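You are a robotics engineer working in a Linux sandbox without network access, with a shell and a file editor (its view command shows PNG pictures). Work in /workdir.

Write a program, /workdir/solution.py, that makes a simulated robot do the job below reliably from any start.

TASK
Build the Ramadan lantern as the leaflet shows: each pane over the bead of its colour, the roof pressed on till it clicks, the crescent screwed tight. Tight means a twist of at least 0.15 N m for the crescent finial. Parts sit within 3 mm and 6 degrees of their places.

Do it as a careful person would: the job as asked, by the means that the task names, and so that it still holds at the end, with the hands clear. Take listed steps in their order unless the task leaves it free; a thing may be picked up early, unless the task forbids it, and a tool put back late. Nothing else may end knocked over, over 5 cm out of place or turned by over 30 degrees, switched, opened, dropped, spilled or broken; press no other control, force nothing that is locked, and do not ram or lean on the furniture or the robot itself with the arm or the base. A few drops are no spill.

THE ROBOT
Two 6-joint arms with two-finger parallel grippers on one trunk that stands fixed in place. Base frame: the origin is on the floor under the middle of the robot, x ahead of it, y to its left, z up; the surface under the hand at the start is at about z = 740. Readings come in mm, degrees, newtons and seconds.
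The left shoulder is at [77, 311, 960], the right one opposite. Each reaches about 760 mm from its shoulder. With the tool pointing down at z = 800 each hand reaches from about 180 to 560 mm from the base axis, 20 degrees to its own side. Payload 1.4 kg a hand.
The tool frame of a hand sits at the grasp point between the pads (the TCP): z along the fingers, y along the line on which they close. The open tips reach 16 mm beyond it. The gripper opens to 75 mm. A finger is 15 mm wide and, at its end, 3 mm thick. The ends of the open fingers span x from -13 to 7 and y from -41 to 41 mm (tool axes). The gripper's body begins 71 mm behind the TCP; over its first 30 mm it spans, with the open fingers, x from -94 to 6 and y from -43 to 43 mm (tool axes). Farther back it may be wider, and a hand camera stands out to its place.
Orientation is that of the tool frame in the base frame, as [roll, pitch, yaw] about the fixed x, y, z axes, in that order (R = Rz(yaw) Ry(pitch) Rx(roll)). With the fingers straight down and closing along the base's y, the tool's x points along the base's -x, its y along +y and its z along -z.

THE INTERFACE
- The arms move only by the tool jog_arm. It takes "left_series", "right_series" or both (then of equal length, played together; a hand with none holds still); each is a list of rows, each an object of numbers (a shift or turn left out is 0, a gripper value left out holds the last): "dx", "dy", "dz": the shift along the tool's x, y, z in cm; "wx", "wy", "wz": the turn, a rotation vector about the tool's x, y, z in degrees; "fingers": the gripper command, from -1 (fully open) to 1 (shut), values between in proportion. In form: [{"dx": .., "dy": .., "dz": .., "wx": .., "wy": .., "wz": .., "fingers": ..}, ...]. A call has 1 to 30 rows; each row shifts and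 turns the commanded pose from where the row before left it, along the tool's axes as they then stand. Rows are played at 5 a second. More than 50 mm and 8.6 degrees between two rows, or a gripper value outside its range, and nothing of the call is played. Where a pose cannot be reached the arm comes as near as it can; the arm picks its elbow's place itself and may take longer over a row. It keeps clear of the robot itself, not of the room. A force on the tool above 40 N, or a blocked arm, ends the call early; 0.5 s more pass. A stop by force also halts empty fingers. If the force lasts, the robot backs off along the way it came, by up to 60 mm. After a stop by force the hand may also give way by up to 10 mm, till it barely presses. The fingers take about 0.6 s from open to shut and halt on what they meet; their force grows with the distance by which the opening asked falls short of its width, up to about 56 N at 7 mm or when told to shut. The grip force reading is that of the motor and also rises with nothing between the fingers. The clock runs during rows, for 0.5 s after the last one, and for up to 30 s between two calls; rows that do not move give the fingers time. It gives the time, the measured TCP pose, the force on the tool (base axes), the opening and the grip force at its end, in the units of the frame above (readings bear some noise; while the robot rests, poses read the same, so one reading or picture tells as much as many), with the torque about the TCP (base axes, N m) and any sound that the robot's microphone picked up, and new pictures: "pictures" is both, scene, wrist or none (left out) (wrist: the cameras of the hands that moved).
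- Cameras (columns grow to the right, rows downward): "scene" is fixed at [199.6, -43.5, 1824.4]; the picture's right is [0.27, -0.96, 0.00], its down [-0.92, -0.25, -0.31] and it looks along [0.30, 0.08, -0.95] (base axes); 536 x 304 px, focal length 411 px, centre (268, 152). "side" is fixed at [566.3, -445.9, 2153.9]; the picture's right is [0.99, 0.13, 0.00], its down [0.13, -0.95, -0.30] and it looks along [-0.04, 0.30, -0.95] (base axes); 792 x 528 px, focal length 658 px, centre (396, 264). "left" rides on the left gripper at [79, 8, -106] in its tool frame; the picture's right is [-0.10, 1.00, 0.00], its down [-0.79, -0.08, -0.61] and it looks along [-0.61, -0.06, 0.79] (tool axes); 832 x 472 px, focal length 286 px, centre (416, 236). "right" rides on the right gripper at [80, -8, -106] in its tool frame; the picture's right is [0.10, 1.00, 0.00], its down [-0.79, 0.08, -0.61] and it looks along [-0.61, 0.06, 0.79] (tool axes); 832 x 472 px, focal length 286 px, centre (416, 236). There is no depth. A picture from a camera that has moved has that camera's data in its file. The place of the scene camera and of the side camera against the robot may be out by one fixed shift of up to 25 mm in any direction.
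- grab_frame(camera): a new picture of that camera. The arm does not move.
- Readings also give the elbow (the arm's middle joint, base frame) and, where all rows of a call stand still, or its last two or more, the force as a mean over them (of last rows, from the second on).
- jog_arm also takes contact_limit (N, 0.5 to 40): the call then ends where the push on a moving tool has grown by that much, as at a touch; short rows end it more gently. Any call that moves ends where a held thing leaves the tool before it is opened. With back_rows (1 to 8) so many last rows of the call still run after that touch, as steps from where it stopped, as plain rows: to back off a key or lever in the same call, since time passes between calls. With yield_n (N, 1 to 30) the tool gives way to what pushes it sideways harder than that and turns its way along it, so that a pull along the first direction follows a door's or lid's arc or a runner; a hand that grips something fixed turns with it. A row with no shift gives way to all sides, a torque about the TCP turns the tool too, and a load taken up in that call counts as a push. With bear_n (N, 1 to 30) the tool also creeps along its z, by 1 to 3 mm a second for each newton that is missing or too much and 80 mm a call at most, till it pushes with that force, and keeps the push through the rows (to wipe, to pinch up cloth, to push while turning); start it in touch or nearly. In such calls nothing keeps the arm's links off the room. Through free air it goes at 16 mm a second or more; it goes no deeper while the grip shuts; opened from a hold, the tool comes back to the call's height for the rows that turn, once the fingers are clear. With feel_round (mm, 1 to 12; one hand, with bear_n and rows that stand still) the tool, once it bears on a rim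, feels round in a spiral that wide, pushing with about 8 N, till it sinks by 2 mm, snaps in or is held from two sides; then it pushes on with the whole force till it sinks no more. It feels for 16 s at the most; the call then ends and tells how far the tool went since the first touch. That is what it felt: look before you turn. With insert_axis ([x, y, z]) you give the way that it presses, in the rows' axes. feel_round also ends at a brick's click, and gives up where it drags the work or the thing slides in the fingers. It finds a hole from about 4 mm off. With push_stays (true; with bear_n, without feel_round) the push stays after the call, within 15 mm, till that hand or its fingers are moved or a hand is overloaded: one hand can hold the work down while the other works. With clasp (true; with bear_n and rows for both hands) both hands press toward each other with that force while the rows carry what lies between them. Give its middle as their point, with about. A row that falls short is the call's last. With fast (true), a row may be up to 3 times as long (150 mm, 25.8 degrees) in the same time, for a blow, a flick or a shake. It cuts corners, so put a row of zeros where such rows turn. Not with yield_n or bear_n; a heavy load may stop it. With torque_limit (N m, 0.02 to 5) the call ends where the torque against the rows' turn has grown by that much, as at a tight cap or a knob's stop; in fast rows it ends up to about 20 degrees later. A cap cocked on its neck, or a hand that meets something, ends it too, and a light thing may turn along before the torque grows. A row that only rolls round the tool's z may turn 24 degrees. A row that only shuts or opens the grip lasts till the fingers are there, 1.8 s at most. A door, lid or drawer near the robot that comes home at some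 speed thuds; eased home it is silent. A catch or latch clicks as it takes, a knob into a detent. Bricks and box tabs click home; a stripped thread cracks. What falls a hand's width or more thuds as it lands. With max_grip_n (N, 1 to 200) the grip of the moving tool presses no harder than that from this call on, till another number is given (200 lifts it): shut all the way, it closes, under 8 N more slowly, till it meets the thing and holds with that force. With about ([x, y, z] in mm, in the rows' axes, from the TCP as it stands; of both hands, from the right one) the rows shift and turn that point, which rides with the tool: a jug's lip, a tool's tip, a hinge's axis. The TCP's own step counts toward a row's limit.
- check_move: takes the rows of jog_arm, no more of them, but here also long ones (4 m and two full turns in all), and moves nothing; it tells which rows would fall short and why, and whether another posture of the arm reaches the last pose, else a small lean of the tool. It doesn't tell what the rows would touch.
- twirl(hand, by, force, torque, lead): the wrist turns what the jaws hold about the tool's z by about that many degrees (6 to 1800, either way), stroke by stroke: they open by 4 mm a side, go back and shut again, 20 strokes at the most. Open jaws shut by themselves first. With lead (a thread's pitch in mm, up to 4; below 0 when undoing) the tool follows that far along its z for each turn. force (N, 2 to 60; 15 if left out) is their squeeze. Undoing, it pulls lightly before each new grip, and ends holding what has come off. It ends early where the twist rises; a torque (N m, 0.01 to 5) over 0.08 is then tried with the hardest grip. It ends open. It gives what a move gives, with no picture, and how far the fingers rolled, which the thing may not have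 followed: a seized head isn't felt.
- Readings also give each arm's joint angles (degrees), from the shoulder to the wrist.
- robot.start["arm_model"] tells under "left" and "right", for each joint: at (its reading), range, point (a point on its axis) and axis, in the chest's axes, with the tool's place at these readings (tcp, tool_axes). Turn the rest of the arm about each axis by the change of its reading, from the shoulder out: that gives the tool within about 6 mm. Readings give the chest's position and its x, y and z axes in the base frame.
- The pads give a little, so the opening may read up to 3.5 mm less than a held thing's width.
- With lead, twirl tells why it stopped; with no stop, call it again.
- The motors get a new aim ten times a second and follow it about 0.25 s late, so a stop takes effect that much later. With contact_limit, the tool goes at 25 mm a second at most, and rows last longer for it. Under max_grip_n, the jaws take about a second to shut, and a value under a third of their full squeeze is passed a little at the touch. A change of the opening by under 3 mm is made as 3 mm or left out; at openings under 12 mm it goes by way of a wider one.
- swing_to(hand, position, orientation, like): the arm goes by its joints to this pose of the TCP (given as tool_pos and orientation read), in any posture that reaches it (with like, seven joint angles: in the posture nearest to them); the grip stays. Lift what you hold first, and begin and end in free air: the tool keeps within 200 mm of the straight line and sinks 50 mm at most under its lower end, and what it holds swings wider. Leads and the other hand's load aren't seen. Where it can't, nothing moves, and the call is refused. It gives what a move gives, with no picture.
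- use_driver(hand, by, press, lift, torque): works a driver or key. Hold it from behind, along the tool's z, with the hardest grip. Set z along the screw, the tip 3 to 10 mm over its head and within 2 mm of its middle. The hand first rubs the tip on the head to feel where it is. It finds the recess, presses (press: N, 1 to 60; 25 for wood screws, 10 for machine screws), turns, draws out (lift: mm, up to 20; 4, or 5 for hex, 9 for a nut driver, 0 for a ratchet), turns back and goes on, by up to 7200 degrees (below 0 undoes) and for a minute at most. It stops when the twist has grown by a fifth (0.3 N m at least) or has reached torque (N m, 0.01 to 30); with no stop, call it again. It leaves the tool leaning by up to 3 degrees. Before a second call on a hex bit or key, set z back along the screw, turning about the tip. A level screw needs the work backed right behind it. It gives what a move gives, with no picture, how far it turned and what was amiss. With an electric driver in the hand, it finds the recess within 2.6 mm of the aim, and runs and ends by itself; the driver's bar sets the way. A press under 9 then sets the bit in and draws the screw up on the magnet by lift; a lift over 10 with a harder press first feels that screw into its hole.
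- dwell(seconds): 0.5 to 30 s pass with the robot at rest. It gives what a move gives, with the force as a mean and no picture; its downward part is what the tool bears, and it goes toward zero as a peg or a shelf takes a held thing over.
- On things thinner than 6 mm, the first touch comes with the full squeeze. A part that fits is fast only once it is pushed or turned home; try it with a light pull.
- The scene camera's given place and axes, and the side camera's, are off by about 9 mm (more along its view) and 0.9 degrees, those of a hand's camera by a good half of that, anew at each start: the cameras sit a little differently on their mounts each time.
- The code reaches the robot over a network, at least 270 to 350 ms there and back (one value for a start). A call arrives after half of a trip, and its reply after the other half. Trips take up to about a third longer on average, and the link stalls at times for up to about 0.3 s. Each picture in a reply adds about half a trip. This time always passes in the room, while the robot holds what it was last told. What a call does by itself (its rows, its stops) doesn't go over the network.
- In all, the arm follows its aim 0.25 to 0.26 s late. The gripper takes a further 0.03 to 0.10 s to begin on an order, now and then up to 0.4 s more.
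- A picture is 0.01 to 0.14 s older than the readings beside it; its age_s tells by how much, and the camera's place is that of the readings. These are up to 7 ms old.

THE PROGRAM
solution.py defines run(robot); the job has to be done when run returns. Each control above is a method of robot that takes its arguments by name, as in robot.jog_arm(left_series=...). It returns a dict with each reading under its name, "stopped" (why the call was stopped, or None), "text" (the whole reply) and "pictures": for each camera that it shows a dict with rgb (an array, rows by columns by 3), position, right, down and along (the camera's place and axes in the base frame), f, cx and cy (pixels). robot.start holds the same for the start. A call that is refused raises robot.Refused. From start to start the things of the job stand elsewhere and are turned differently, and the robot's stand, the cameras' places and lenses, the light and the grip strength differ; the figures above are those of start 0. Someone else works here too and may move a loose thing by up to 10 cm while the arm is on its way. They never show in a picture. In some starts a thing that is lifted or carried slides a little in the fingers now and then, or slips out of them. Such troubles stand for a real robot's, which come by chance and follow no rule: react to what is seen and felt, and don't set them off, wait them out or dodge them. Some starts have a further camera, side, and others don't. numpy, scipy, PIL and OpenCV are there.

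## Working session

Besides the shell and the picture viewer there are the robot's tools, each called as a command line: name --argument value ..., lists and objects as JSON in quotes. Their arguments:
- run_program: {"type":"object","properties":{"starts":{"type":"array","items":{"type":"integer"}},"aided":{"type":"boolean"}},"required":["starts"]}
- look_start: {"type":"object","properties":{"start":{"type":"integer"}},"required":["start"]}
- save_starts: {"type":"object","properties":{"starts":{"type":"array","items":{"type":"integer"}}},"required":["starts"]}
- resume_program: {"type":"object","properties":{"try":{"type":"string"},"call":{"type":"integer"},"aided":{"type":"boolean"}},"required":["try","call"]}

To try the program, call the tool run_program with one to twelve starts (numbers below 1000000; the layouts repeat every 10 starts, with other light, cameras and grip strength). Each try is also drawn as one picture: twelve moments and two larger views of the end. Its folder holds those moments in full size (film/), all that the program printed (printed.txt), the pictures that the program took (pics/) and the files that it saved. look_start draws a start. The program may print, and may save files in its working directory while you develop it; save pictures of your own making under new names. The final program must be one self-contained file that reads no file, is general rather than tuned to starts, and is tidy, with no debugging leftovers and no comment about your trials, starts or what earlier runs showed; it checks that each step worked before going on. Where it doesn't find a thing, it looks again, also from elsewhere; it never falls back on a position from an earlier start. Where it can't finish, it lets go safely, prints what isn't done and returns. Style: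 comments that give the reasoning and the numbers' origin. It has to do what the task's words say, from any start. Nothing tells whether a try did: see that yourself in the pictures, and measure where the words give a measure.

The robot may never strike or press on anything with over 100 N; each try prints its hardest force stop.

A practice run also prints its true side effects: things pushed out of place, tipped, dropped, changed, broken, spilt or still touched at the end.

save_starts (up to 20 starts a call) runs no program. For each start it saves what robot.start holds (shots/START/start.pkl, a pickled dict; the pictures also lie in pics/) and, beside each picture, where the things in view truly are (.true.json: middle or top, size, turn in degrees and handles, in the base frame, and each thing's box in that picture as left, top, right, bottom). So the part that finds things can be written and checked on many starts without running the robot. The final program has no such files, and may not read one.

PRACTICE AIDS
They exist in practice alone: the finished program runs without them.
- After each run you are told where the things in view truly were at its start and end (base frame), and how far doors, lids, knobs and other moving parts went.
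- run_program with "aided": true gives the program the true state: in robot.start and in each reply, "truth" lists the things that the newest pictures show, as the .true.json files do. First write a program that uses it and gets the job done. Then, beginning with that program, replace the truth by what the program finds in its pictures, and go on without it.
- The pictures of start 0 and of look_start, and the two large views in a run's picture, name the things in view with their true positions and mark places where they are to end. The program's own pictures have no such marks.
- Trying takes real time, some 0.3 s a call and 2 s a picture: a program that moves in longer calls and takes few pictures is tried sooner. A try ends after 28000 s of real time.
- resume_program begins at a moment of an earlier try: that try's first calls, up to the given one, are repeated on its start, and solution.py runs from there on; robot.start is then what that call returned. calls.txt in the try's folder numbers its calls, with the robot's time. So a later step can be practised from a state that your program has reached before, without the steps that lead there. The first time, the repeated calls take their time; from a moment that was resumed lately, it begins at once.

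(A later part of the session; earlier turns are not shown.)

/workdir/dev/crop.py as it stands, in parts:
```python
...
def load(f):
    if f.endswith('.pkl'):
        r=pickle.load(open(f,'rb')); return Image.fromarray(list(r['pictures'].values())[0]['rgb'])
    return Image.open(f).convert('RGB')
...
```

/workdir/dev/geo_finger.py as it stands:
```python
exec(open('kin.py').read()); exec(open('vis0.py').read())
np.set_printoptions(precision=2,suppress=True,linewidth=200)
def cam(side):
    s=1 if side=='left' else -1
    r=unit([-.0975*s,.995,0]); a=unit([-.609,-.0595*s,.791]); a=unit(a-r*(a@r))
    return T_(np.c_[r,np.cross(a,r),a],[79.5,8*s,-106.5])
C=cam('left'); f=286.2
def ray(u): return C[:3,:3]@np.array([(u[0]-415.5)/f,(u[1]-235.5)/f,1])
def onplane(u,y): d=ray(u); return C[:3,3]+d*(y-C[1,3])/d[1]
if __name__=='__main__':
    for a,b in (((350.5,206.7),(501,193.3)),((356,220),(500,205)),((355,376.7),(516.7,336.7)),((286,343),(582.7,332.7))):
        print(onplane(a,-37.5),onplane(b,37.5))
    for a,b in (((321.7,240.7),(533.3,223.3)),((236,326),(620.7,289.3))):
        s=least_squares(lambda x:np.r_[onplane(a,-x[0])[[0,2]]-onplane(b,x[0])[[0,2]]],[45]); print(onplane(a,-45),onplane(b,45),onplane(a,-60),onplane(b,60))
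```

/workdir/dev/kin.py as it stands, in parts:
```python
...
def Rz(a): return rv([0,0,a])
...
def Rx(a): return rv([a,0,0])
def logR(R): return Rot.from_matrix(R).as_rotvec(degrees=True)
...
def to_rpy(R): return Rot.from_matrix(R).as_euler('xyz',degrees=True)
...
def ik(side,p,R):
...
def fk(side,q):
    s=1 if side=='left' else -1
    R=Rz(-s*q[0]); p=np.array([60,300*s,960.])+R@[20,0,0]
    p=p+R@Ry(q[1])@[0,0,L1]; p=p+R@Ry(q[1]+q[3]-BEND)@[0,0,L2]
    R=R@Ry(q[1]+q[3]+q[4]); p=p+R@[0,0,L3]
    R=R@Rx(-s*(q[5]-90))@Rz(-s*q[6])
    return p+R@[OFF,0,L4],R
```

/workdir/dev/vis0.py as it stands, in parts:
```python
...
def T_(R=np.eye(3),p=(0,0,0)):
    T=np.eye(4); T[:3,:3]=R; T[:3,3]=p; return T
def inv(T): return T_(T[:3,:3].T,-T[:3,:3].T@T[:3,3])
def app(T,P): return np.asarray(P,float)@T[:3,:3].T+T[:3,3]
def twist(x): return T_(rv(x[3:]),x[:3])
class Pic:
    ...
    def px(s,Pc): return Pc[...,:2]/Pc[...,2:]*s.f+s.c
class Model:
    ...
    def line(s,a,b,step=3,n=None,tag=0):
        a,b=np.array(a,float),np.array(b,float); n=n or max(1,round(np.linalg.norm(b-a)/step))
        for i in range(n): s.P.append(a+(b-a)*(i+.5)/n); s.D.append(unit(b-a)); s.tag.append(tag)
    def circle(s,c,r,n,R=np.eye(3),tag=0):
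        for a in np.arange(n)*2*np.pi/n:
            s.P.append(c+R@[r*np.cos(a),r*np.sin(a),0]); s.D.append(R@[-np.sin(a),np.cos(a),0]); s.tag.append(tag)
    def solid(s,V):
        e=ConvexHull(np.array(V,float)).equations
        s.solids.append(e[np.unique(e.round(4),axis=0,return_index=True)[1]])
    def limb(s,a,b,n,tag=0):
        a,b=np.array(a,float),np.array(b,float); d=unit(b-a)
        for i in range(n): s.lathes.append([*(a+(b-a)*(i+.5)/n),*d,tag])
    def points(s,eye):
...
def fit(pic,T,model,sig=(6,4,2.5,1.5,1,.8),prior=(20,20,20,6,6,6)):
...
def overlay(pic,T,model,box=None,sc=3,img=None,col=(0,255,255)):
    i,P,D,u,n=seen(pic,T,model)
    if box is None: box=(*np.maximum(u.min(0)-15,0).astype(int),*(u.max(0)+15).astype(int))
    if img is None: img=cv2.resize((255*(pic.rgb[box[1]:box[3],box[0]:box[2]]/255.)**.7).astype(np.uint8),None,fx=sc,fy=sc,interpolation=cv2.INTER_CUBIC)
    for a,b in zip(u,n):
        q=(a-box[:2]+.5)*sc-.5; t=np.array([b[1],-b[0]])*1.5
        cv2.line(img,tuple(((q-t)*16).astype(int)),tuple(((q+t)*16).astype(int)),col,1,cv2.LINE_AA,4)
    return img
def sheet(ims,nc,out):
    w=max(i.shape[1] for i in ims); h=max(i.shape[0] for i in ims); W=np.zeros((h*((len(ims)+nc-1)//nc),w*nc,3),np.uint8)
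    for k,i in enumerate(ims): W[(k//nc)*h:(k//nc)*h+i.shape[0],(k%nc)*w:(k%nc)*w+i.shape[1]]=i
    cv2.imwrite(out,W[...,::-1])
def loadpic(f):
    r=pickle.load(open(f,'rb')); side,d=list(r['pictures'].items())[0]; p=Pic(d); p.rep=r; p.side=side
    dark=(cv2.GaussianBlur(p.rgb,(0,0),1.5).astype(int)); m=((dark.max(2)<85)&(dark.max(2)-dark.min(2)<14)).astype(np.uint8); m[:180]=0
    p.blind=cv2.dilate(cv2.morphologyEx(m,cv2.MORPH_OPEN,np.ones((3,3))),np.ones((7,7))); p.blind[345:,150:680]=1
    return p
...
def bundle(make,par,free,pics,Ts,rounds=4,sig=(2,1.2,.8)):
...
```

```bash
cd /workdir/dev; cat > geo_finger2.py <<'E'
from geo_finger import *
def make(p,w=75):
    g=type('g',(),p); m=Model()
    for s in (1,-1):
        V=lambda x,y,z:[x,s*(w/2+y),z]
        m.line(V(g.x0,0,g.z0),V(g.x1,0,-30),n=14)       # far edge of the pad
        m.line(V(g.xt,0,g.zt),V(g.x0,0,g.z0),n=4)
        m.line(V(g.xt,0,g.zt),V(g.xt,g.yt,g.zt),n=2)
        m.line(V(g.xt,g.yt,g.zt),V(g.x2,g.y2,g.z2),n=10)
        m.line(V(g.x2,g.y2,g.z2),V(g.x3,g.y3,g.z3),n=12)
    return m
if __name__=='__main__':
    L=[((350.5,206.7),(501,193.3),0),((356,220),(500,205),0),((355,376.7),(516.7,336.7),0),((321.7,240.7),(533.3,223.3),None),((236,326),(620.7,289.3),None)]
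    def res(x):
        T=inv(C@twist(x[:6])); out=list(x[:6]/[4,4,4,.4,.4,.4])
        for k,(a,b,y) in enumerate(L):
            P=x[6+3*k:9+3*k]
            for u,s in ((a,-1),(b,1)):
                c=app(T,P*[1,s,1]); out+=list((c[:2]/c[2]*f+[415.5,235.5]-u)/(1 if k!=2 else 20))
            if y is not None: out.append((P[1]-37.5)*10)
        return out
    s=least_squares(res,np.r_[np.zeros(6),5,37.5,16,0,37.5,16,-40,37.5,-38,7,45,-10,20,50,-62]); print(s.x[:6],s.x[6:].reshape(-1,3),s.cost)
    X=s.x[6:].reshape(-1,3); X[:,1]-=37.5
    par=dict(xt=X[0,0],zt=X[0,2],yt=2,x0=X[1,0],z0=X[1,2],x1=X[2,0]+7,x2=X[3,0],y2=X[3,1],z2=X[3,2],x3=X[4,0],y3=X[4,1],z3=X[4,2])
    pics=[];T0=[]
    for fn in sorted(glob.glob('../shots/*/start.pkl')):
        r=pickle.load(open(fn,'rb'))
        for side in ('left','right'): pics.append(Pic(r['pictures'][side])); T0.append(inv(cam(side)))
    Ts=[]; m=make(par)
    for p,T in zip(pics,T0):
        best=max((fit(p,T@T_(p=np.random.randn(3)*3),m,sig=(8,5,3,2,1.2),prior=(5,5,5,.4,.4,.4)) for k in range(6)),key=lambda r:r[1]); Ts.append(best[0])
    free=list(par)
    for rd in range(6):
        m=make(par); obs=[]
        for k,p in enumerate(pics):
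            _,sc,o=fit(p,Ts[k],m,sig=(2,1.2,.9),prior=(3,3,3,1,1,1)); o['sc']=sc; obs.append(o)
        ms=[make({**par,f_:par[f_]+.02}) for f_ in free]; A=np.eye(len(free))*.01; b=np.zeros(len(free)); keep=[]
        W0=np.diag(1/np.array([3,3,3,.35,.35,.35])**2); D=[]
        for k,(p,T,o) in enumerate(zip(pics,Ts,obs)):
            P=m.points(np.zeros(3))[0][o['i']]; rs=lambda T,P:((p.px(app(T,P))-o['u'])*o['n']).sum(1)
            r=rs(T,P); Jp=np.array([(rs(twist(np.eye(6)[j]*.01)@T,P)-r)/.01 for j in range(6)]).T
            Jq=np.array([(rs(T,mm.points(np.zeros(3))[0][o['i']])-r)/.02 for mm in ms]).T; w=o['w'][:,None]*2
            d=T@inv(T0[k]); x=np.r_[d[:3,3],logR(d[:3,:3])]; D.append(x)
            Hp=np.linalg.inv(Jp.T@(w*Jp)+W0); gp=-Jp.T@(w[:,0]*r)-W0@x; B=Jp.T@(w*Jq)
            if o['sc']>.55: A+=Jq.T@(w*Jq)-B.T@Hp@B; b+=-Jq.T@(w[:,0]*r)-B.T@Hp@gp
            keep.append((Hp,gp,B))
        dq=np.linalg.solve(A,b); dq*=min(1,3/abs(dq).max())
        for f_,d in zip(free,dq): par[f_]+=float(d)
        for k,(Hp,gp,B) in enumerate(keep): Ts[k]=twist(Hp@(gp-B@dq))@Ts[k]
        print({k:round(float(v),1) for k,v in par.items()},np.mean(D,0),np.std(D,0))
    print(np.round([o['sc'] for o in obs],2)); print(np.array(D)[:16])
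    pickle.dump(par,open('finger.pkl','wb')); m=make(par)
    sheet([overlay(pics[k],Ts[k],m,(180,170,680,380),1.6) for k in (0,1,2,3,8,9)],2,'../pics/m.png')
E
time python geo_finger2.py
```

```text
[-7.06  0.55  0.42  0.1   0.44  1.11] [[  6.28  37.5   16.82]
 [ -2.1   37.5   18.19]
 [-44.74  37.5  -36.66]
 [ 45.73  20.75 -61.8 ]
 [ 66.24  11.05 -96.08]] 15.955818629926497
{'xt': 5.4, 'zt': 16.1, 'yt': 2.1, 'x0': -4.0, 'z0': 17.2, 'x1': -37.8, 'x2': 44.3, 'y2': -16.6, 'z2': -61.8, 'x3': 63.2, 'y3': -25.5, 'z3': -93.5} [-0.25  1.76  0.33  0.    0.06 -0.01] [3.02 3.45 4.75 0.21 0.36 0.13]
{'xt': 5.2, 'zt': 15.9, 'yt': 2.2, 'x0': -4.8, 'z0': 16.8, 'x1': -37.7, 'x2': 43.8, 'y2': -16.5, 'z2': -61.5, 'x3': 61.1, 'y3': -24.7, 'z3': -90.5} [-0.33  0.5   0.3  -0.    0.11  0.01] [3.07 3.52 5.15 0.56 0.49 0.35]
{'xt': 5.1, 'zt': 15.9, 'yt': 2.3, 'x0': -6.0, 'z0': 16.1, 'x1': -37.8, 'x2': 42.8, 'y2': -16.3, 'z2': -60.3, 'x3': 58.9, 'y3': -23.9, 'z3': -87.6} [-0.36  0.26  0.27  0.03  0.12  0.  ] [3.07 3.51 5.16 0.67 0.5  0.4 ]
{'xt': 5.1, 'zt': 16.0, 'yt': 2.5, 'x0': -6.4, 'z0': 15.7, 'x1': -37.7, 'x2': 42.5, 'y2': -16.2, 'z2': -59.7, 'x3': 57.1, 'y3': -23.0, 'z3': -84.6} [-0.33 -0.14  0.2  -0.02  0.1  -0.  ] [3.08 3.5  5.19 0.7  0.55 0.43]
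{'xt': 5.2, 'zt': 15.9, 'yt': 2.6, 'x0': -6.7, 'z0': 15.4, 'x1': -37.6, 'x2': 42.1, 'y2': -16.1, 'z2': -59.0, 'x3': 55.3, 'y3': -22.2, 'z3': -81.6} [-0.34 -0.09  0.19  0.    0.1   0.  ] [3.02 3.47 5.17 0.72 0.56 0.43]
{'xt': 5.3, 'zt': 16.0, 'yt': 2.6, 'x0': -6.9, 'z0': 15.2, 'x1': -37.5, 'x2': 41.7, 'y2': -16.0, 'z2': -58.2, 'x3': 53.5, 'y3': -21.4, 'z3': -78.6} [-0.39 -0.1   0.19 -0.01  0.12  0.01] [3.05 3.48 5.17 0.77 0.59 0.43]
[0.69 0.71 0.73 0.61 0.7  0.78 0.77 0.5  0.7  0.63 0.69 0.67 0.69 0.76 0.71 0.81 0.67 0.63 0.76 0.73 0.67 0.72 0.75 0.77 0.77 0.82 0.78 0.81 0.67 0.76 0.68 0.69 0.68 0.63 0.73 0.79 0.72 0.59 0.66
 0.75 0.77 0.49 0.6  0.67 0.67 0.76 0.73 0.76 0.64 0.7  0.66 0.64 0.57 0.58 0.67 0.75 0.71 0.74 0.78 0.72 0.64 0.64 0.65 0.78]
[[ -0.52  -2.93   0.23  -0.67   0.5   -0.44]
 [ -2.03  -5.28  -1.63  -1.38  -0.59   0.38]
 [ -0.36   4.49   0.39  -0.14  -0.28  -0.47]
 [ -0.72   5.05   2.87   0.15   0.91   0.38]
 [ -0.35   4.37  -3.48   1.27   0.21  -0.54]
 [ -6.17  -2.92  -5.15   1.01   0.49  -0.1 ]
 [  4.64   0.88  -3.16  -0.81   0.36  -0.01]
 [ -0.6    0.36  10.12   0.5    0.85   0.61]
 [  1.04  -3.42   3.18  -0.62   0.51  -0.37]
 [ -3.89  -1.32   8.85  -1.67   0.48   0.9 ]
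 [  5.13 -10.37   5.87  -0.5    0.24  -0.63]
 [  0.74   2.41  -3.58   0.16   0.28   0.42]
 [ -1.87   8.49  -8.59  -0.16  -0.45  -0.08]
 [ -2.93   0.96  -9.16   0.68   0.94  -0.21]
 [ -0.08   2.5    3.11   1.1   -0.02   0.17]
 [ -5.05  -2.78   4.51   1.06   0.46   0.38]]
real	0m6.696s
user	0m6.399s
sys	0m0.478s
```

```bash
cd /workdir/dev; python - <<'E'
s=open('geo_finger2.py').read()
s=s.replace("if y is not None: out.append((P[1]-37.5)*10)","out.append((P[1]-(37.5,37.5,37.5,43,57)[k])*10)")
s=s.replace("par=dict(xt=X[0,0],zt=X[0,2],yt=2,x0=X[1,0],z0=X[1,2],","par=dict(xt=5.3,zt=16,yt=2.6,x0=-6.9,z0=15.2,")
s=s.replace("range(6):\n        m=make","range(10):\n        m=make")
open('geo_finger2.py','w').write(s)
E
time python geo_finger2.py
```

```text
[-1.63  0.13  0.1  -0.03 -1.06  0.87] [[  6.19  37.52  17.06]
 [ -2.36  37.52  18.66]
 [-44.44  37.5  -36.84]
 [  9.56  43.02 -13.9 ]
 [ 11.26  56.96 -52.81]] 72.22672458866832
{'xt': 5.3, 'zt': 15.8, 'yt': 2.6, 'x0': -6.9, 'z0': 15.0, 'x1': -37.4, 'x2': 9.4, 'y2': 5.6, 'z2': -14.1, 'x3': 11.1, 'y3': 18.3, 'z3': -49.8} [-0.19  1.48 -0.71  0.21 -0.    0.  ] [3.09 3.52 4.61 0.1  0.12 0.23]
{'xt': 5.4, 'zt': 15.5, 'yt': 2.6, 'x0': -7.0, 'z0': 14.8, 'x1': -37.3, 'x2': 9.1, 'y2': 5.7, 'z2': -14.4, 'x3': 10.6, 'y3': 17.3, 'z3': -46.8} [-0.17  1.88 -0.68  0.5  -0.01  0.01] [2.91 3.3  4.71 0.29 0.25 0.37]
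{'xt': 5.5, 'zt': 15.2, 'yt': 2.7, 'x0': -7.1, 'z0': 14.5, 'x1': -37.2, 'x2': 8.8, 'y2': 5.7, 'z2': -14.6, 'x3': 10.2, 'y3': 16.2, 'z3': -43.8} [-0.17  1.4  -0.5   0.39 -0.01  0.  ] [2.93 3.3  4.7  0.31 0.26 0.36]
{'xt': 5.6, 'zt': 15.0, 'yt': 2.7, 'x0': -7.1, 'z0': 14.4, 'x1': -37.2, 'x2': 8.6, 'y2': 5.8, 'z2': -14.8, 'x3': 9.9, 'y3': 15.2, 'z3': -40.8} [-0.18  0.93 -0.36  0.28 -0.01 -0.  ] [2.91 3.32 4.7  0.3  0.25 0.36]
{'xt': 5.6, 'zt': 14.9, 'yt': 2.7, 'x0': -7.2, 'z0': 14.3, 'x1': -37.2, 'x2': 8.5, 'y2': 5.8, 'z2': -14.8, 'x3': 9.7, 'y3': 14.1, 'z3': -37.8} [-0.17  0.66 -0.27  0.21 -0.01 -0.  ] [2.9  3.33 4.7  0.29 0.24 0.35]
{'xt': 5.6, 'zt': 14.9, 'yt': 2.7, 'x0': -7.2, 'z0': 14.2, 'x1': -37.2, 'x2': 8.5, 'y2': 5.8, 'z2': -14.9, 'x3': 9.5, 'y3': 13.0, 'z3': -34.8} [-0.16  0.5  -0.22  0.17 -0.02 -0.  ] [2.88 3.35 4.7  0.29 0.24 0.35]
{'xt': 5.6, 'zt': 14.8, 'yt': 2.7, 'x0': -7.2, 'z0': 14.2, 'x1': -37.1, 'x2': 8.4, 'y2': 5.9, 'z2': -14.9, 'x3': 9.3, 'y3': 11.9, 'z3': -31.8} [-0.15  0.38 -0.18  0.13 -0.02 -0.  ] [2.88 3.35 4.7  0.28 0.23 0.35]
{'xt': 5.7, 'zt': 14.8, 'yt': 2.7, 'x0': -7.2, 'z0': 14.2, 'x1': -37.1, 'x2': 8.4, 'y2': 5.9, 'z2': -14.9, 'x3': 9.1, 'y3': 10.8, 'z3': -28.8} [-0.13  0.27 -0.16  0.1  -0.03 -0.01] [2.88 3.35 4.7  0.28 0.23 0.35]
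{'xt': 5.7, 'zt': 14.8, 'yt': 2.7, 'x0': -7.3, 'z0': 14.1, 'x1': -37.1, 'x2': 8.3, 'y2': 5.9, 'z2': -14.9, 'x3': 8.9, 'y3': 9.7, 'z3': -25.8} [-0.11  0.21 -0.14  0.08 -0.04 -0.01] [2.87 3.33 4.7  0.28 0.23 0.35]
{'xt': 5.7, 'zt': 14.8, 'yt': 2.7, 'x0': -7.3, 'z0': 14.1, 'x1': -37.1, 'x2': 8.3, 'y2': 5.9, 'z2': -14.9, 'x3': 8.8, 'y3': 8.6, 'z3': -22.8} [-0.09  0.15 -0.12  0.07 -0.04 -0.01] [2.86 3.34 4.7  0.28 0.23 0.35]
[0.82 0.81 0.83 0.82 0.82 0.83 0.83 0.82 0.82 0.81 0.83 0.82 0.8  0.83 0.83 0.82 0.81 0.83 0.83 0.82 0.83 0.81 0.82 0.83 0.83 0.82 0.82 0.83 0.82 0.84 0.83 0.83 0.81 0.82 0.83 0.82 0.81 0.82 0.82
 0.82 0.82 0.79 0.81 0.82 0.81 0.82 0.82 0.83 0.82 0.82 0.81 0.81 0.83 0.82 0.8  0.84 0.82 0.82 0.82 0.81 0.8  0.82 0.8  0.81]
[[ 1.54 -1.88  0.68 -0.05 -0.28 -0.39]
 [-3.56 -1.07 -1.45  0.18 -0.05  0.32]
 [-0.35  4.57  0.91  0.05 -0.28 -0.5 ]
 [ 1.05 -1.4   4.81  0.11  0.37  0.36]
 [ 0.53 -0.16 -2.87 -0.3  -0.11 -0.36]
 [-4.49 -4.83 -4.35  0.44 -0.14 -0.15]
 [ 5.19  2.74 -2.76  0.03  0.15 -0.08]
 [ 0.17  4.8   8.51 -0.37  0.33  0.44]
 [ 2.39 -1.6   3.64  0.2   0.01 -0.36]
 [-4.62  3.41 -1.31 -0.31 -0.24  0.4 ]
 [ 6.47  1.1   2.7  -0.11  0.05 -0.46]
 [ 1.14 -0.39 -2.55  0.62  0.23  0.39]
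 [-1.23  7.73 -7.98 -0.31 -0.68 -0.07]
 [-0.99 -2.74 -8.46  0.64  0.27 -0.12]
 [ 2.08  0.22 -5.43  0.06  0.06  0.14]
 [-3.98 -5.45  5.52  0.09  0.06  0.39]]
real	0m8.689s
user	0m8.409s
sys	0m0.448s
```

```bash
cd /workdir/dev; sed -i "s/free=list(par)/par['z3']=-50;par['x3']=11.1;par['y3']=18.3; free=[k for k in par if k!='z3']/" geo_finger2.py; python geo_finger2.py | sed -n 14,14p
cat > geo_dome.py <<'E'
exec(open('kin.py').read()); exec(open('vis0.py').read())
np.set_printoptions(precision=2,suppress=True,linewidth=200)
Z=lambda z:np.array([0,0,z])
def lathe(m,prof,n=24): m.solid([Rz(a)@[r,0,z] for a in np.arange(n)*360/n for r,z in prof])
def make(p):
    g=type('g',(),p); m=Model()
    prof=[(g.r0,0),(g.r1,6),(28,g.ze),(g.r2,22),(g.r3,30),(g.r4,36),(g.r5,42)]
    for a,b in zip(prof,prof[1:]): m.limb(a,b,4)
    lathe(m,prof); m.circle(Z(0),g.r0,30); m.circle(Z(g.ze),28,36); m.circle(Z(42),g.rb,12); m.circle(Z(42),g.r5,12)
    return m
par=dict(r0=21,r1=26,ze=15,r2=26,r3=20,r4=13,r5=7,rb=3.5)
fs=['../runs/007_start27/part%d.pkl'%k for k in (3,4,0,1,2)]
pics=[loadpic(f) for f in fs]; Ts=[inv(p.T)@T_(Rz(0),[504,-575,752]) for p in pics]
if __name__=='__main__':
    free=list(par)
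    for rd in range(3):
        m=make(par)
        for k in range(len(pics)):
            Ts[k]=max((fit(pics[k],Ts[k]@twist(np.random.randn(6)*[8,8,5,1,1,0]/(1+2*rd)),m,sig=(10,8,6,4,3,2,1.3)[2*rd:],prior=(20,20,20,2,2,.1)) for tr in range(20)),key=lambda r:r[1])[0]
        bundle(make,par,free,pics[:2],Ts,sig=(3,2,1.5) if rd<2 else (1.5,1,.7))
    m=make(par)
    sheet([overlay(pics[k],Ts[k],m,None,4) for k in range(5)],3,'../pics/m.png')
E
python geo_dome.py
```

```text
{'xt': 5.6, 'zt': 15.0, 'yt': 2.7, 'x0': -7.6, 'z0': 14.2, 'x1': -37.3, 'x2': 8.1, 'y2': 5.9, 'z2': -14.8, 'x3': 9.8, 'y3': 18.7, 'z3': -50.0} [-0.25 -0.11 -0.06 -0.02 -0.01 -0.01] [2.84 3.46 4.59 0.29 0.24 0.36]
{'r0': 23.96, 'r1': 27.16, 'ze': 12.99, 'r2': 27.47, 'r3': 22.37, 'r4': 15.99, 'r5': 8.1, 'rb': 3.78} scores [0.83 0.82]
{'r0': 23.86, 'r1': 27.24, 'ze': 13.46, 'r2': 27.63, 'r3': 22.69, 'r4': 16.33, 'r5': 9.16, 'rb': 3.72} scores [0.84 0.82]
{'r0': 24.17, 'r1': 27.23, 'ze': 13.92, 'r2': 27.7, 'r3': 21.52, 'r4': 15.47, 'r5': 8.89, 'rb': 3.62} scores [0.74 0.73]
```

View /workdir/pics/m.png

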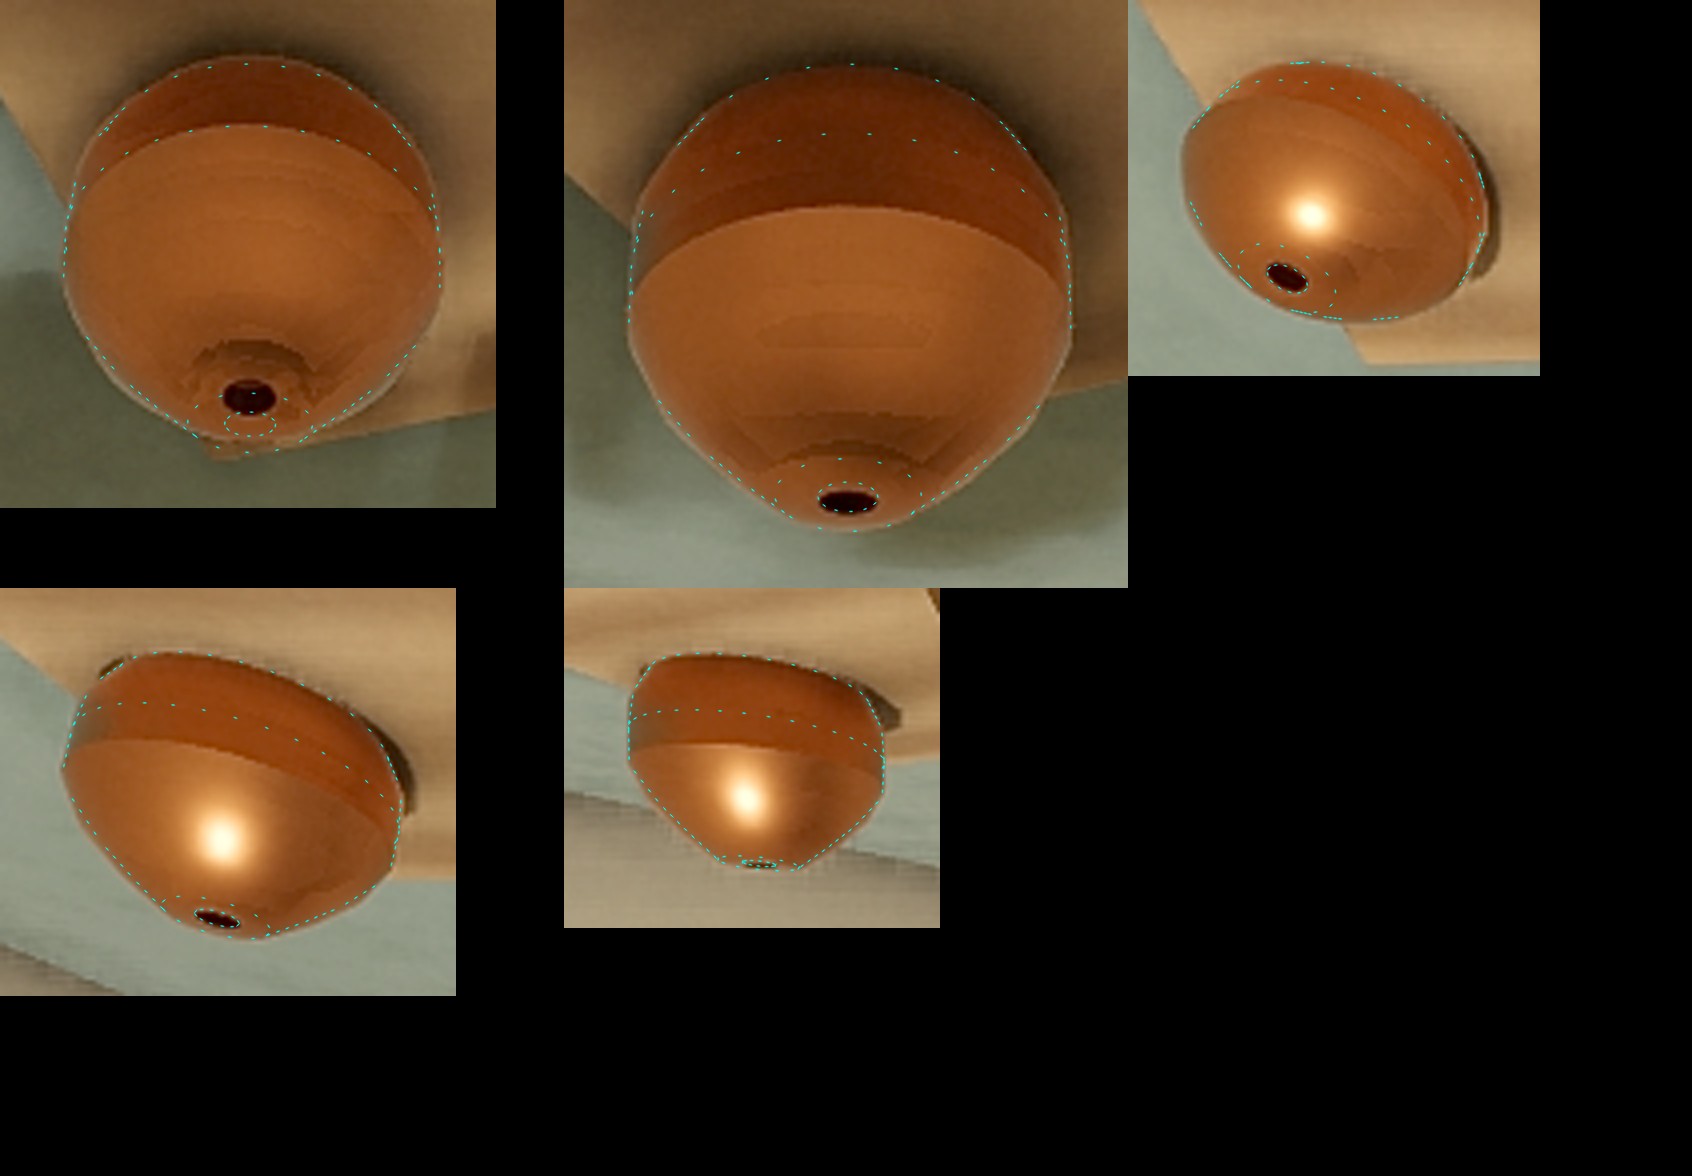

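```bash
cd /workdir/dev; python - <<'E'
s=open('geo_dome.py').read()
s=s.replace("prof=[(g.r0,0),(g.r1,6),(28,g.ze),(g.r2,22),(g.r3,30),(g.r4,36),(g.r5,42)]","prof=[(g.r0,0),(g.r1,5),(g.r2,13),(28,g.ze),(g.r3,28),(g.r4,35),(g.r5,42)]")
s=s.replace("par=dict(r0=21,r1=26,ze=15,r2=26,r3=20,r4=13,r5=7,rb=3.5)","par=dict(r0=23.5,r1=26.5,ze=21,r2=28,r3=23,r4=16,r5=8.5,rb=3.6)")
s=s.replace("pics[:2]","pics").replace("; m.circle(Z(42),g.r5,12)","").replace("prior=(20,20,20,2,2,.1)","prior=(20,20,20,4,4,.1)")
open('geo_dome.py','w').write(s)
E
python geo_dome.py; cp ../pics/m.png ../pics/m1.png
cat > geo_fin.py <<'E'
exec(open('kin.py').read()); exec(open('vis0.py').read())
np.set_printoptions(precision=2,suppress=True,linewidth=200)
Z=lambda z:np.array([0,0,z])
def lathe(m,prof,n=12): m.solid([Rz(a)@[r,0,z] for a in np.arange(n)*360/n for r,z in prof])
def make(p):
    g=type('g',(),p); m=Model()
    prof=[(g.r0,0),(g.r1,g.h1),(g.r2,g.h2),(g.r3,g.h3)]
    for a,b in zip(prof,prof[1:]): m.limb(a,b,6 if a[1]==0 else 3); lathe(m,[a,b])
    m.circle(Z(0),g.r0,24); m.circle(Z(g.h1),g.r1,24)
    for y in (g.t,):
      for r,z,a0 in ((g.R,g.zc,g.a0),(g.Ri,g.zi,g.a1)):
        for a in np.radians(np.linspace(-a0,a0,28)):
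            if r==g.R and abs(a)<.2: continue
            m.P.append(np.array([r*np.sin(a),y,z-r*np.cos(a)])); m.D.append(np.array([np.cos(a),0,np.sin(a)])); m.tag.append(0)
    return m
par=dict(r0=11,r1=12,h1=14,r2=6,h2=19,r3=3,h3=24,R=16,zc=38,Ri=12.5,zi=43,a0=135,a1=120,t=1.5)
fs=['../runs/007_start27/part%d.pkl'%k for k in (5,6,7,8)]
pics=[loadpic(f) for f in fs]
if __name__=='__main__':
    m=make(par); Ts=[]
    for p in pics:
        best=None
        for h in range(0,360,20):
          for k in range(5):
            T=inv(p.T)@T_(Rz(h)@Rx(106),np.array([410,-515,761])+np.random.randn(3)*[7,7,3])@T_(p=[0,0,-27])
            r=fit(p,T,m,sig=(12,8,6,4,3,2,1.5),prior=(20,20,20,4,15,4))
            if best is None or r[1]>best[1]: best=r
        Ts.append(best[0]); W=p.T@best[0]; print(best[1],app(W,[0,0,27]),to_rpy(W[:3,:3]))
    free=[k for k in par if k not in('a0','a1','R','t')]
    bundle(make,par,free,pics,Ts,sig=(3,2,1.5)); bundle(make,par,free,pics,Ts,sig=(1.5,1,.7))
    m=make(par); pickle.dump((par,Ts),open('fin.pkl','wb'))
    for p,T in zip(pics,Ts): W=p.T@T; print(app(W,[0,0,27]),to_rpy(W[:3,:3]))
    sheet([overlay(pics[k],Ts[k],m,None,4) for k in range(4)],2,'../pics/m.png')
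E
time python geo_fin.py
```

```text
{'r0': 23.9, 'r1': 27.07, 'ze': 20.42, 'r2': 27.8, 'r3': 24.35, 'r4': 17.59, 'r5': 8.98, 'rb': 3.64} scores [0.86 0.87 0.85 0.85 0.84]
{'r0': 23.92, 'r1': 27.03, 'ze': 20.44, 'r2': 27.81, 'r3': 24.39, 'r4': 17.7, 'r5': 8.94, 'rb': 3.63} scores [0.86 0.87 0.85 0.85 0.84]
{'r0': 23.81, 'r1': 26.84, 'ze': 20.4, 'r2': 27.57, 'r3': 24.17, 'r4': 17.59, 'r5': 8.8, 'rb': 3.39} scores [0.82 0.82 0.82 0.82 0.79]
0.8620434747712582 [ 405.38 -516.9   766.76] [ 105.46   -6.95 -163.57]
0.8398592793996513 [ 403.35 -513.45  761.12] [ 108.39   -0.93 -163.13]
0.839905751015785 [ 406.59 -516.51  764.4 ] [ 106.22   -5.08 -164.32]
0.8728682275705012 [ 402.93 -508.38  765.97] [ 106.85    6.12 -159.17]
{'r0': 12.11, 'r1': 12.37, 'h1': 15.27, 'r2': 6.39, 'h2': 20.4, 'r3': 3.3, 'h3': 24.77, 'R': 16, 'zc': 39.9, 'Ri': 12.24, 'zi': 44.6, 'a0': 135, 'a1': 120, 't': 1.5} scores [0.87 0.86 0.85 0.87]
{'r0': 12.49, 'r1': 12.28, 'h1': 15.06, 'r2': 6.7, 'h2': 20.04, 'r3': 2.85, 'h3': 25.21, 'R': 16, 'zc': 39.63, 'Ri': 12.14, 'zi': 44.3, 'a0': 135, 'a1': 120, 't': 1.5} scores [0.81 0.8  0.77 0.81]
[ 406.33 -518.57  764.01] [ 105.88    0.65 -161.88]
[ 404.1  -515.84  760.13] [ 104.54   -1.48 -162.47]
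[ 410.59 -517.38  761.03] [ 106.88   -2.33 -163.5 ]
[ 402.54 -511.84  761.96] [ 106.42   -2.43 -162.08]
real	0m8.363s
user	0m8.293s
sys	0m0.067s
```

View /workdir/pics/m.png

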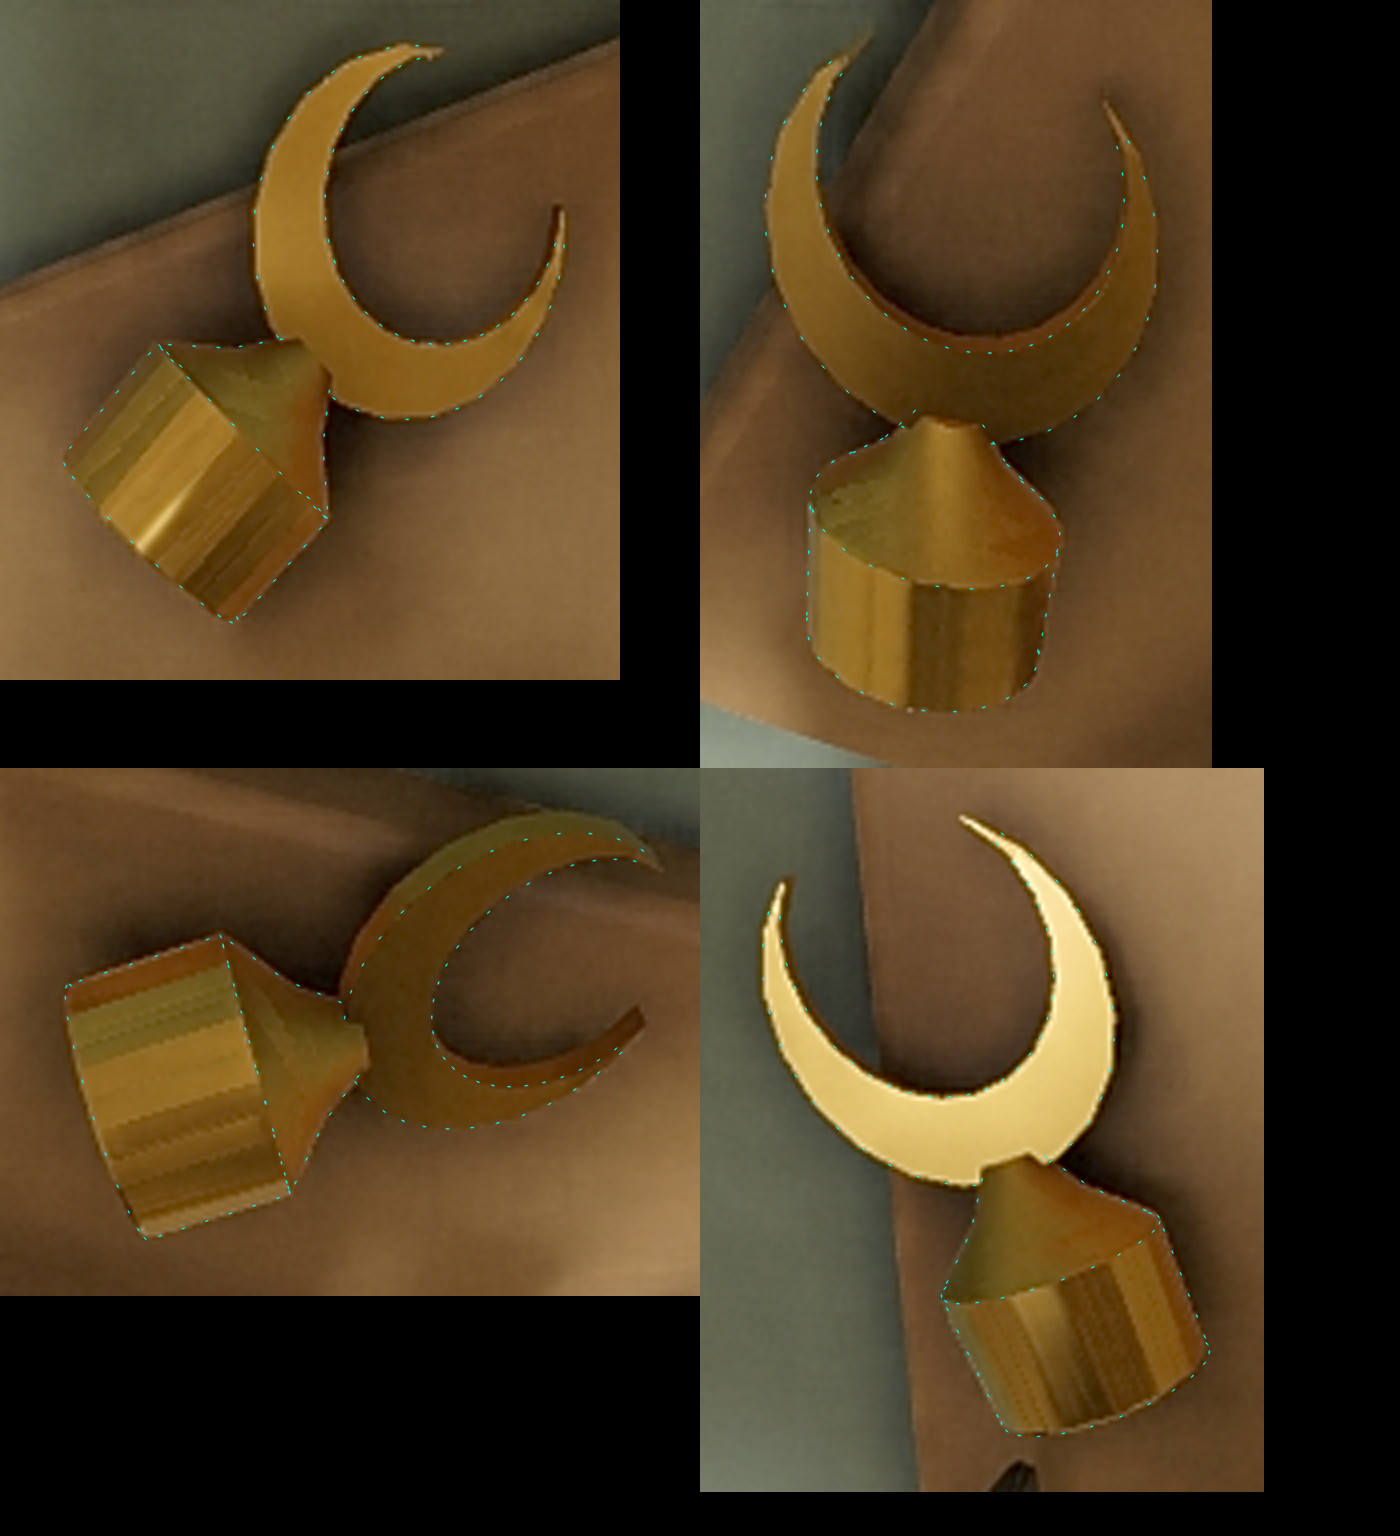

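```bash
cd /workdir
python - <<'E'
exec(open('dev/kin.py').read())
import pickle,glob,cv2
np.set_printoptions(precision=2,suppress=True,linewidth=200)
for run in ('1','4'):
  L=pickle.load(open(f'runs/008_start{run}/log.pkl','rb'))
  for S in ('right','left'):
    X=[];Y=[]
    for side,qc,qr,p,R,f,t in L:
        if side!=S: continue
        q=ik(side,p-[.6,0,0],R)[0]; p0,R0=fk(side,q); tau=[]
        for j in (0,1,3,4,5,6):
            d=np.zeros(7); d[j]=.01; p1,R1=fk(side,q+d)
            tau.append(((p1-p0)/1000@f+np.radians(logR(R1@R0.T))@t)/np.radians(.01))
        X.append(np.radians(qc-q)[[0,1,3,4,5,6]]); Y.append(tau)
    X=np.array(X);Y=np.array(Y)
    print(run,S,[tuple(np.round([*np.polyfit(X[:,j],Y[:,j],1),np.corrcoef(X[:,j],Y[:,j])[0,1]],2).tolist()) for j in range(6)], Y.std(0))
# table from above
ims=[]
for s in range(10):
    r=pickle.load(open(f'shots/{s}/start.pkl','rb')); d=r['pictures']['side']
    x,y=np.meshgrid(np.arange(0,1000,4.),np.arange(900,-900,-4.)); P=np.dstack([x,y,x*0+740])-d['position']
    u=P@np.array(d['right'])/(P@np.array(d['along']))*d['f']+d['cx']; v=P@np.array(d['down'])/(P@np.array(d['along']))*d['f']+d['cy']
    im=cv2.remap(d['rgb'],u.astype('f'),v.astype('f'),1)
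    for X in (200,300): cv2.line(im,(X//4,0),(X//4,450),(255,0,0),1)
    cv2.circle(im,(75,225),22,(255,255,0),1); ims.append(im)
cv2.imwrite('pics/a.png',cv2.resize(np.vstack([np.hstack(ims[:5]),np.hstack(ims[5:])]),None,fx=1.4,fy=1.4)[...,::-1])
E
```

```text
1 right [(-29.69, -0.08, -0.5), (-23.73, 0.12, -0.52), (-50.63, -0.17, -0.54), (-11.21, 0.04, -0.19), (-0.75, 0.02, -0.03), (-7.07, -0.01, -0.55)] [0.23 0.35 0.61 0.37 0.12 0.06]
1 left [(-24.92, -0.02, -0.51), (-27.54, 0.11, -0.55), (-47.49, -0.04, -0.4), (-1.39, 0.03, -0.02), (5.08, -0.01, 0.29), (-3.81, -0.0, -0.43)] [0.18 0.4  0.69 0.41 0.08 0.04]
4 right [(-16.79, 0.03, -0.26), (-11.41, 0.06, -0.25), (-34.03, -0.04, -0.2), (-17.15, -0.02, -0.16), (3.16, -0.02, 0.12), (-6.21, -0.0, -0.45)] [0.23 0.36 0.77 0.5  0.11 0.06]
4 left [(-29.99, -0.01, -0.48), (-16.22, 0.03, -0.33), (-73.99, -0.19, -0.6), (-6.82, -0.0, -0.09), (5.1, -0.01, 0.25), (-5.65, -0.01, -0.49)] [0.2  0.39 0.71 0.43 0.11 0.06]
```

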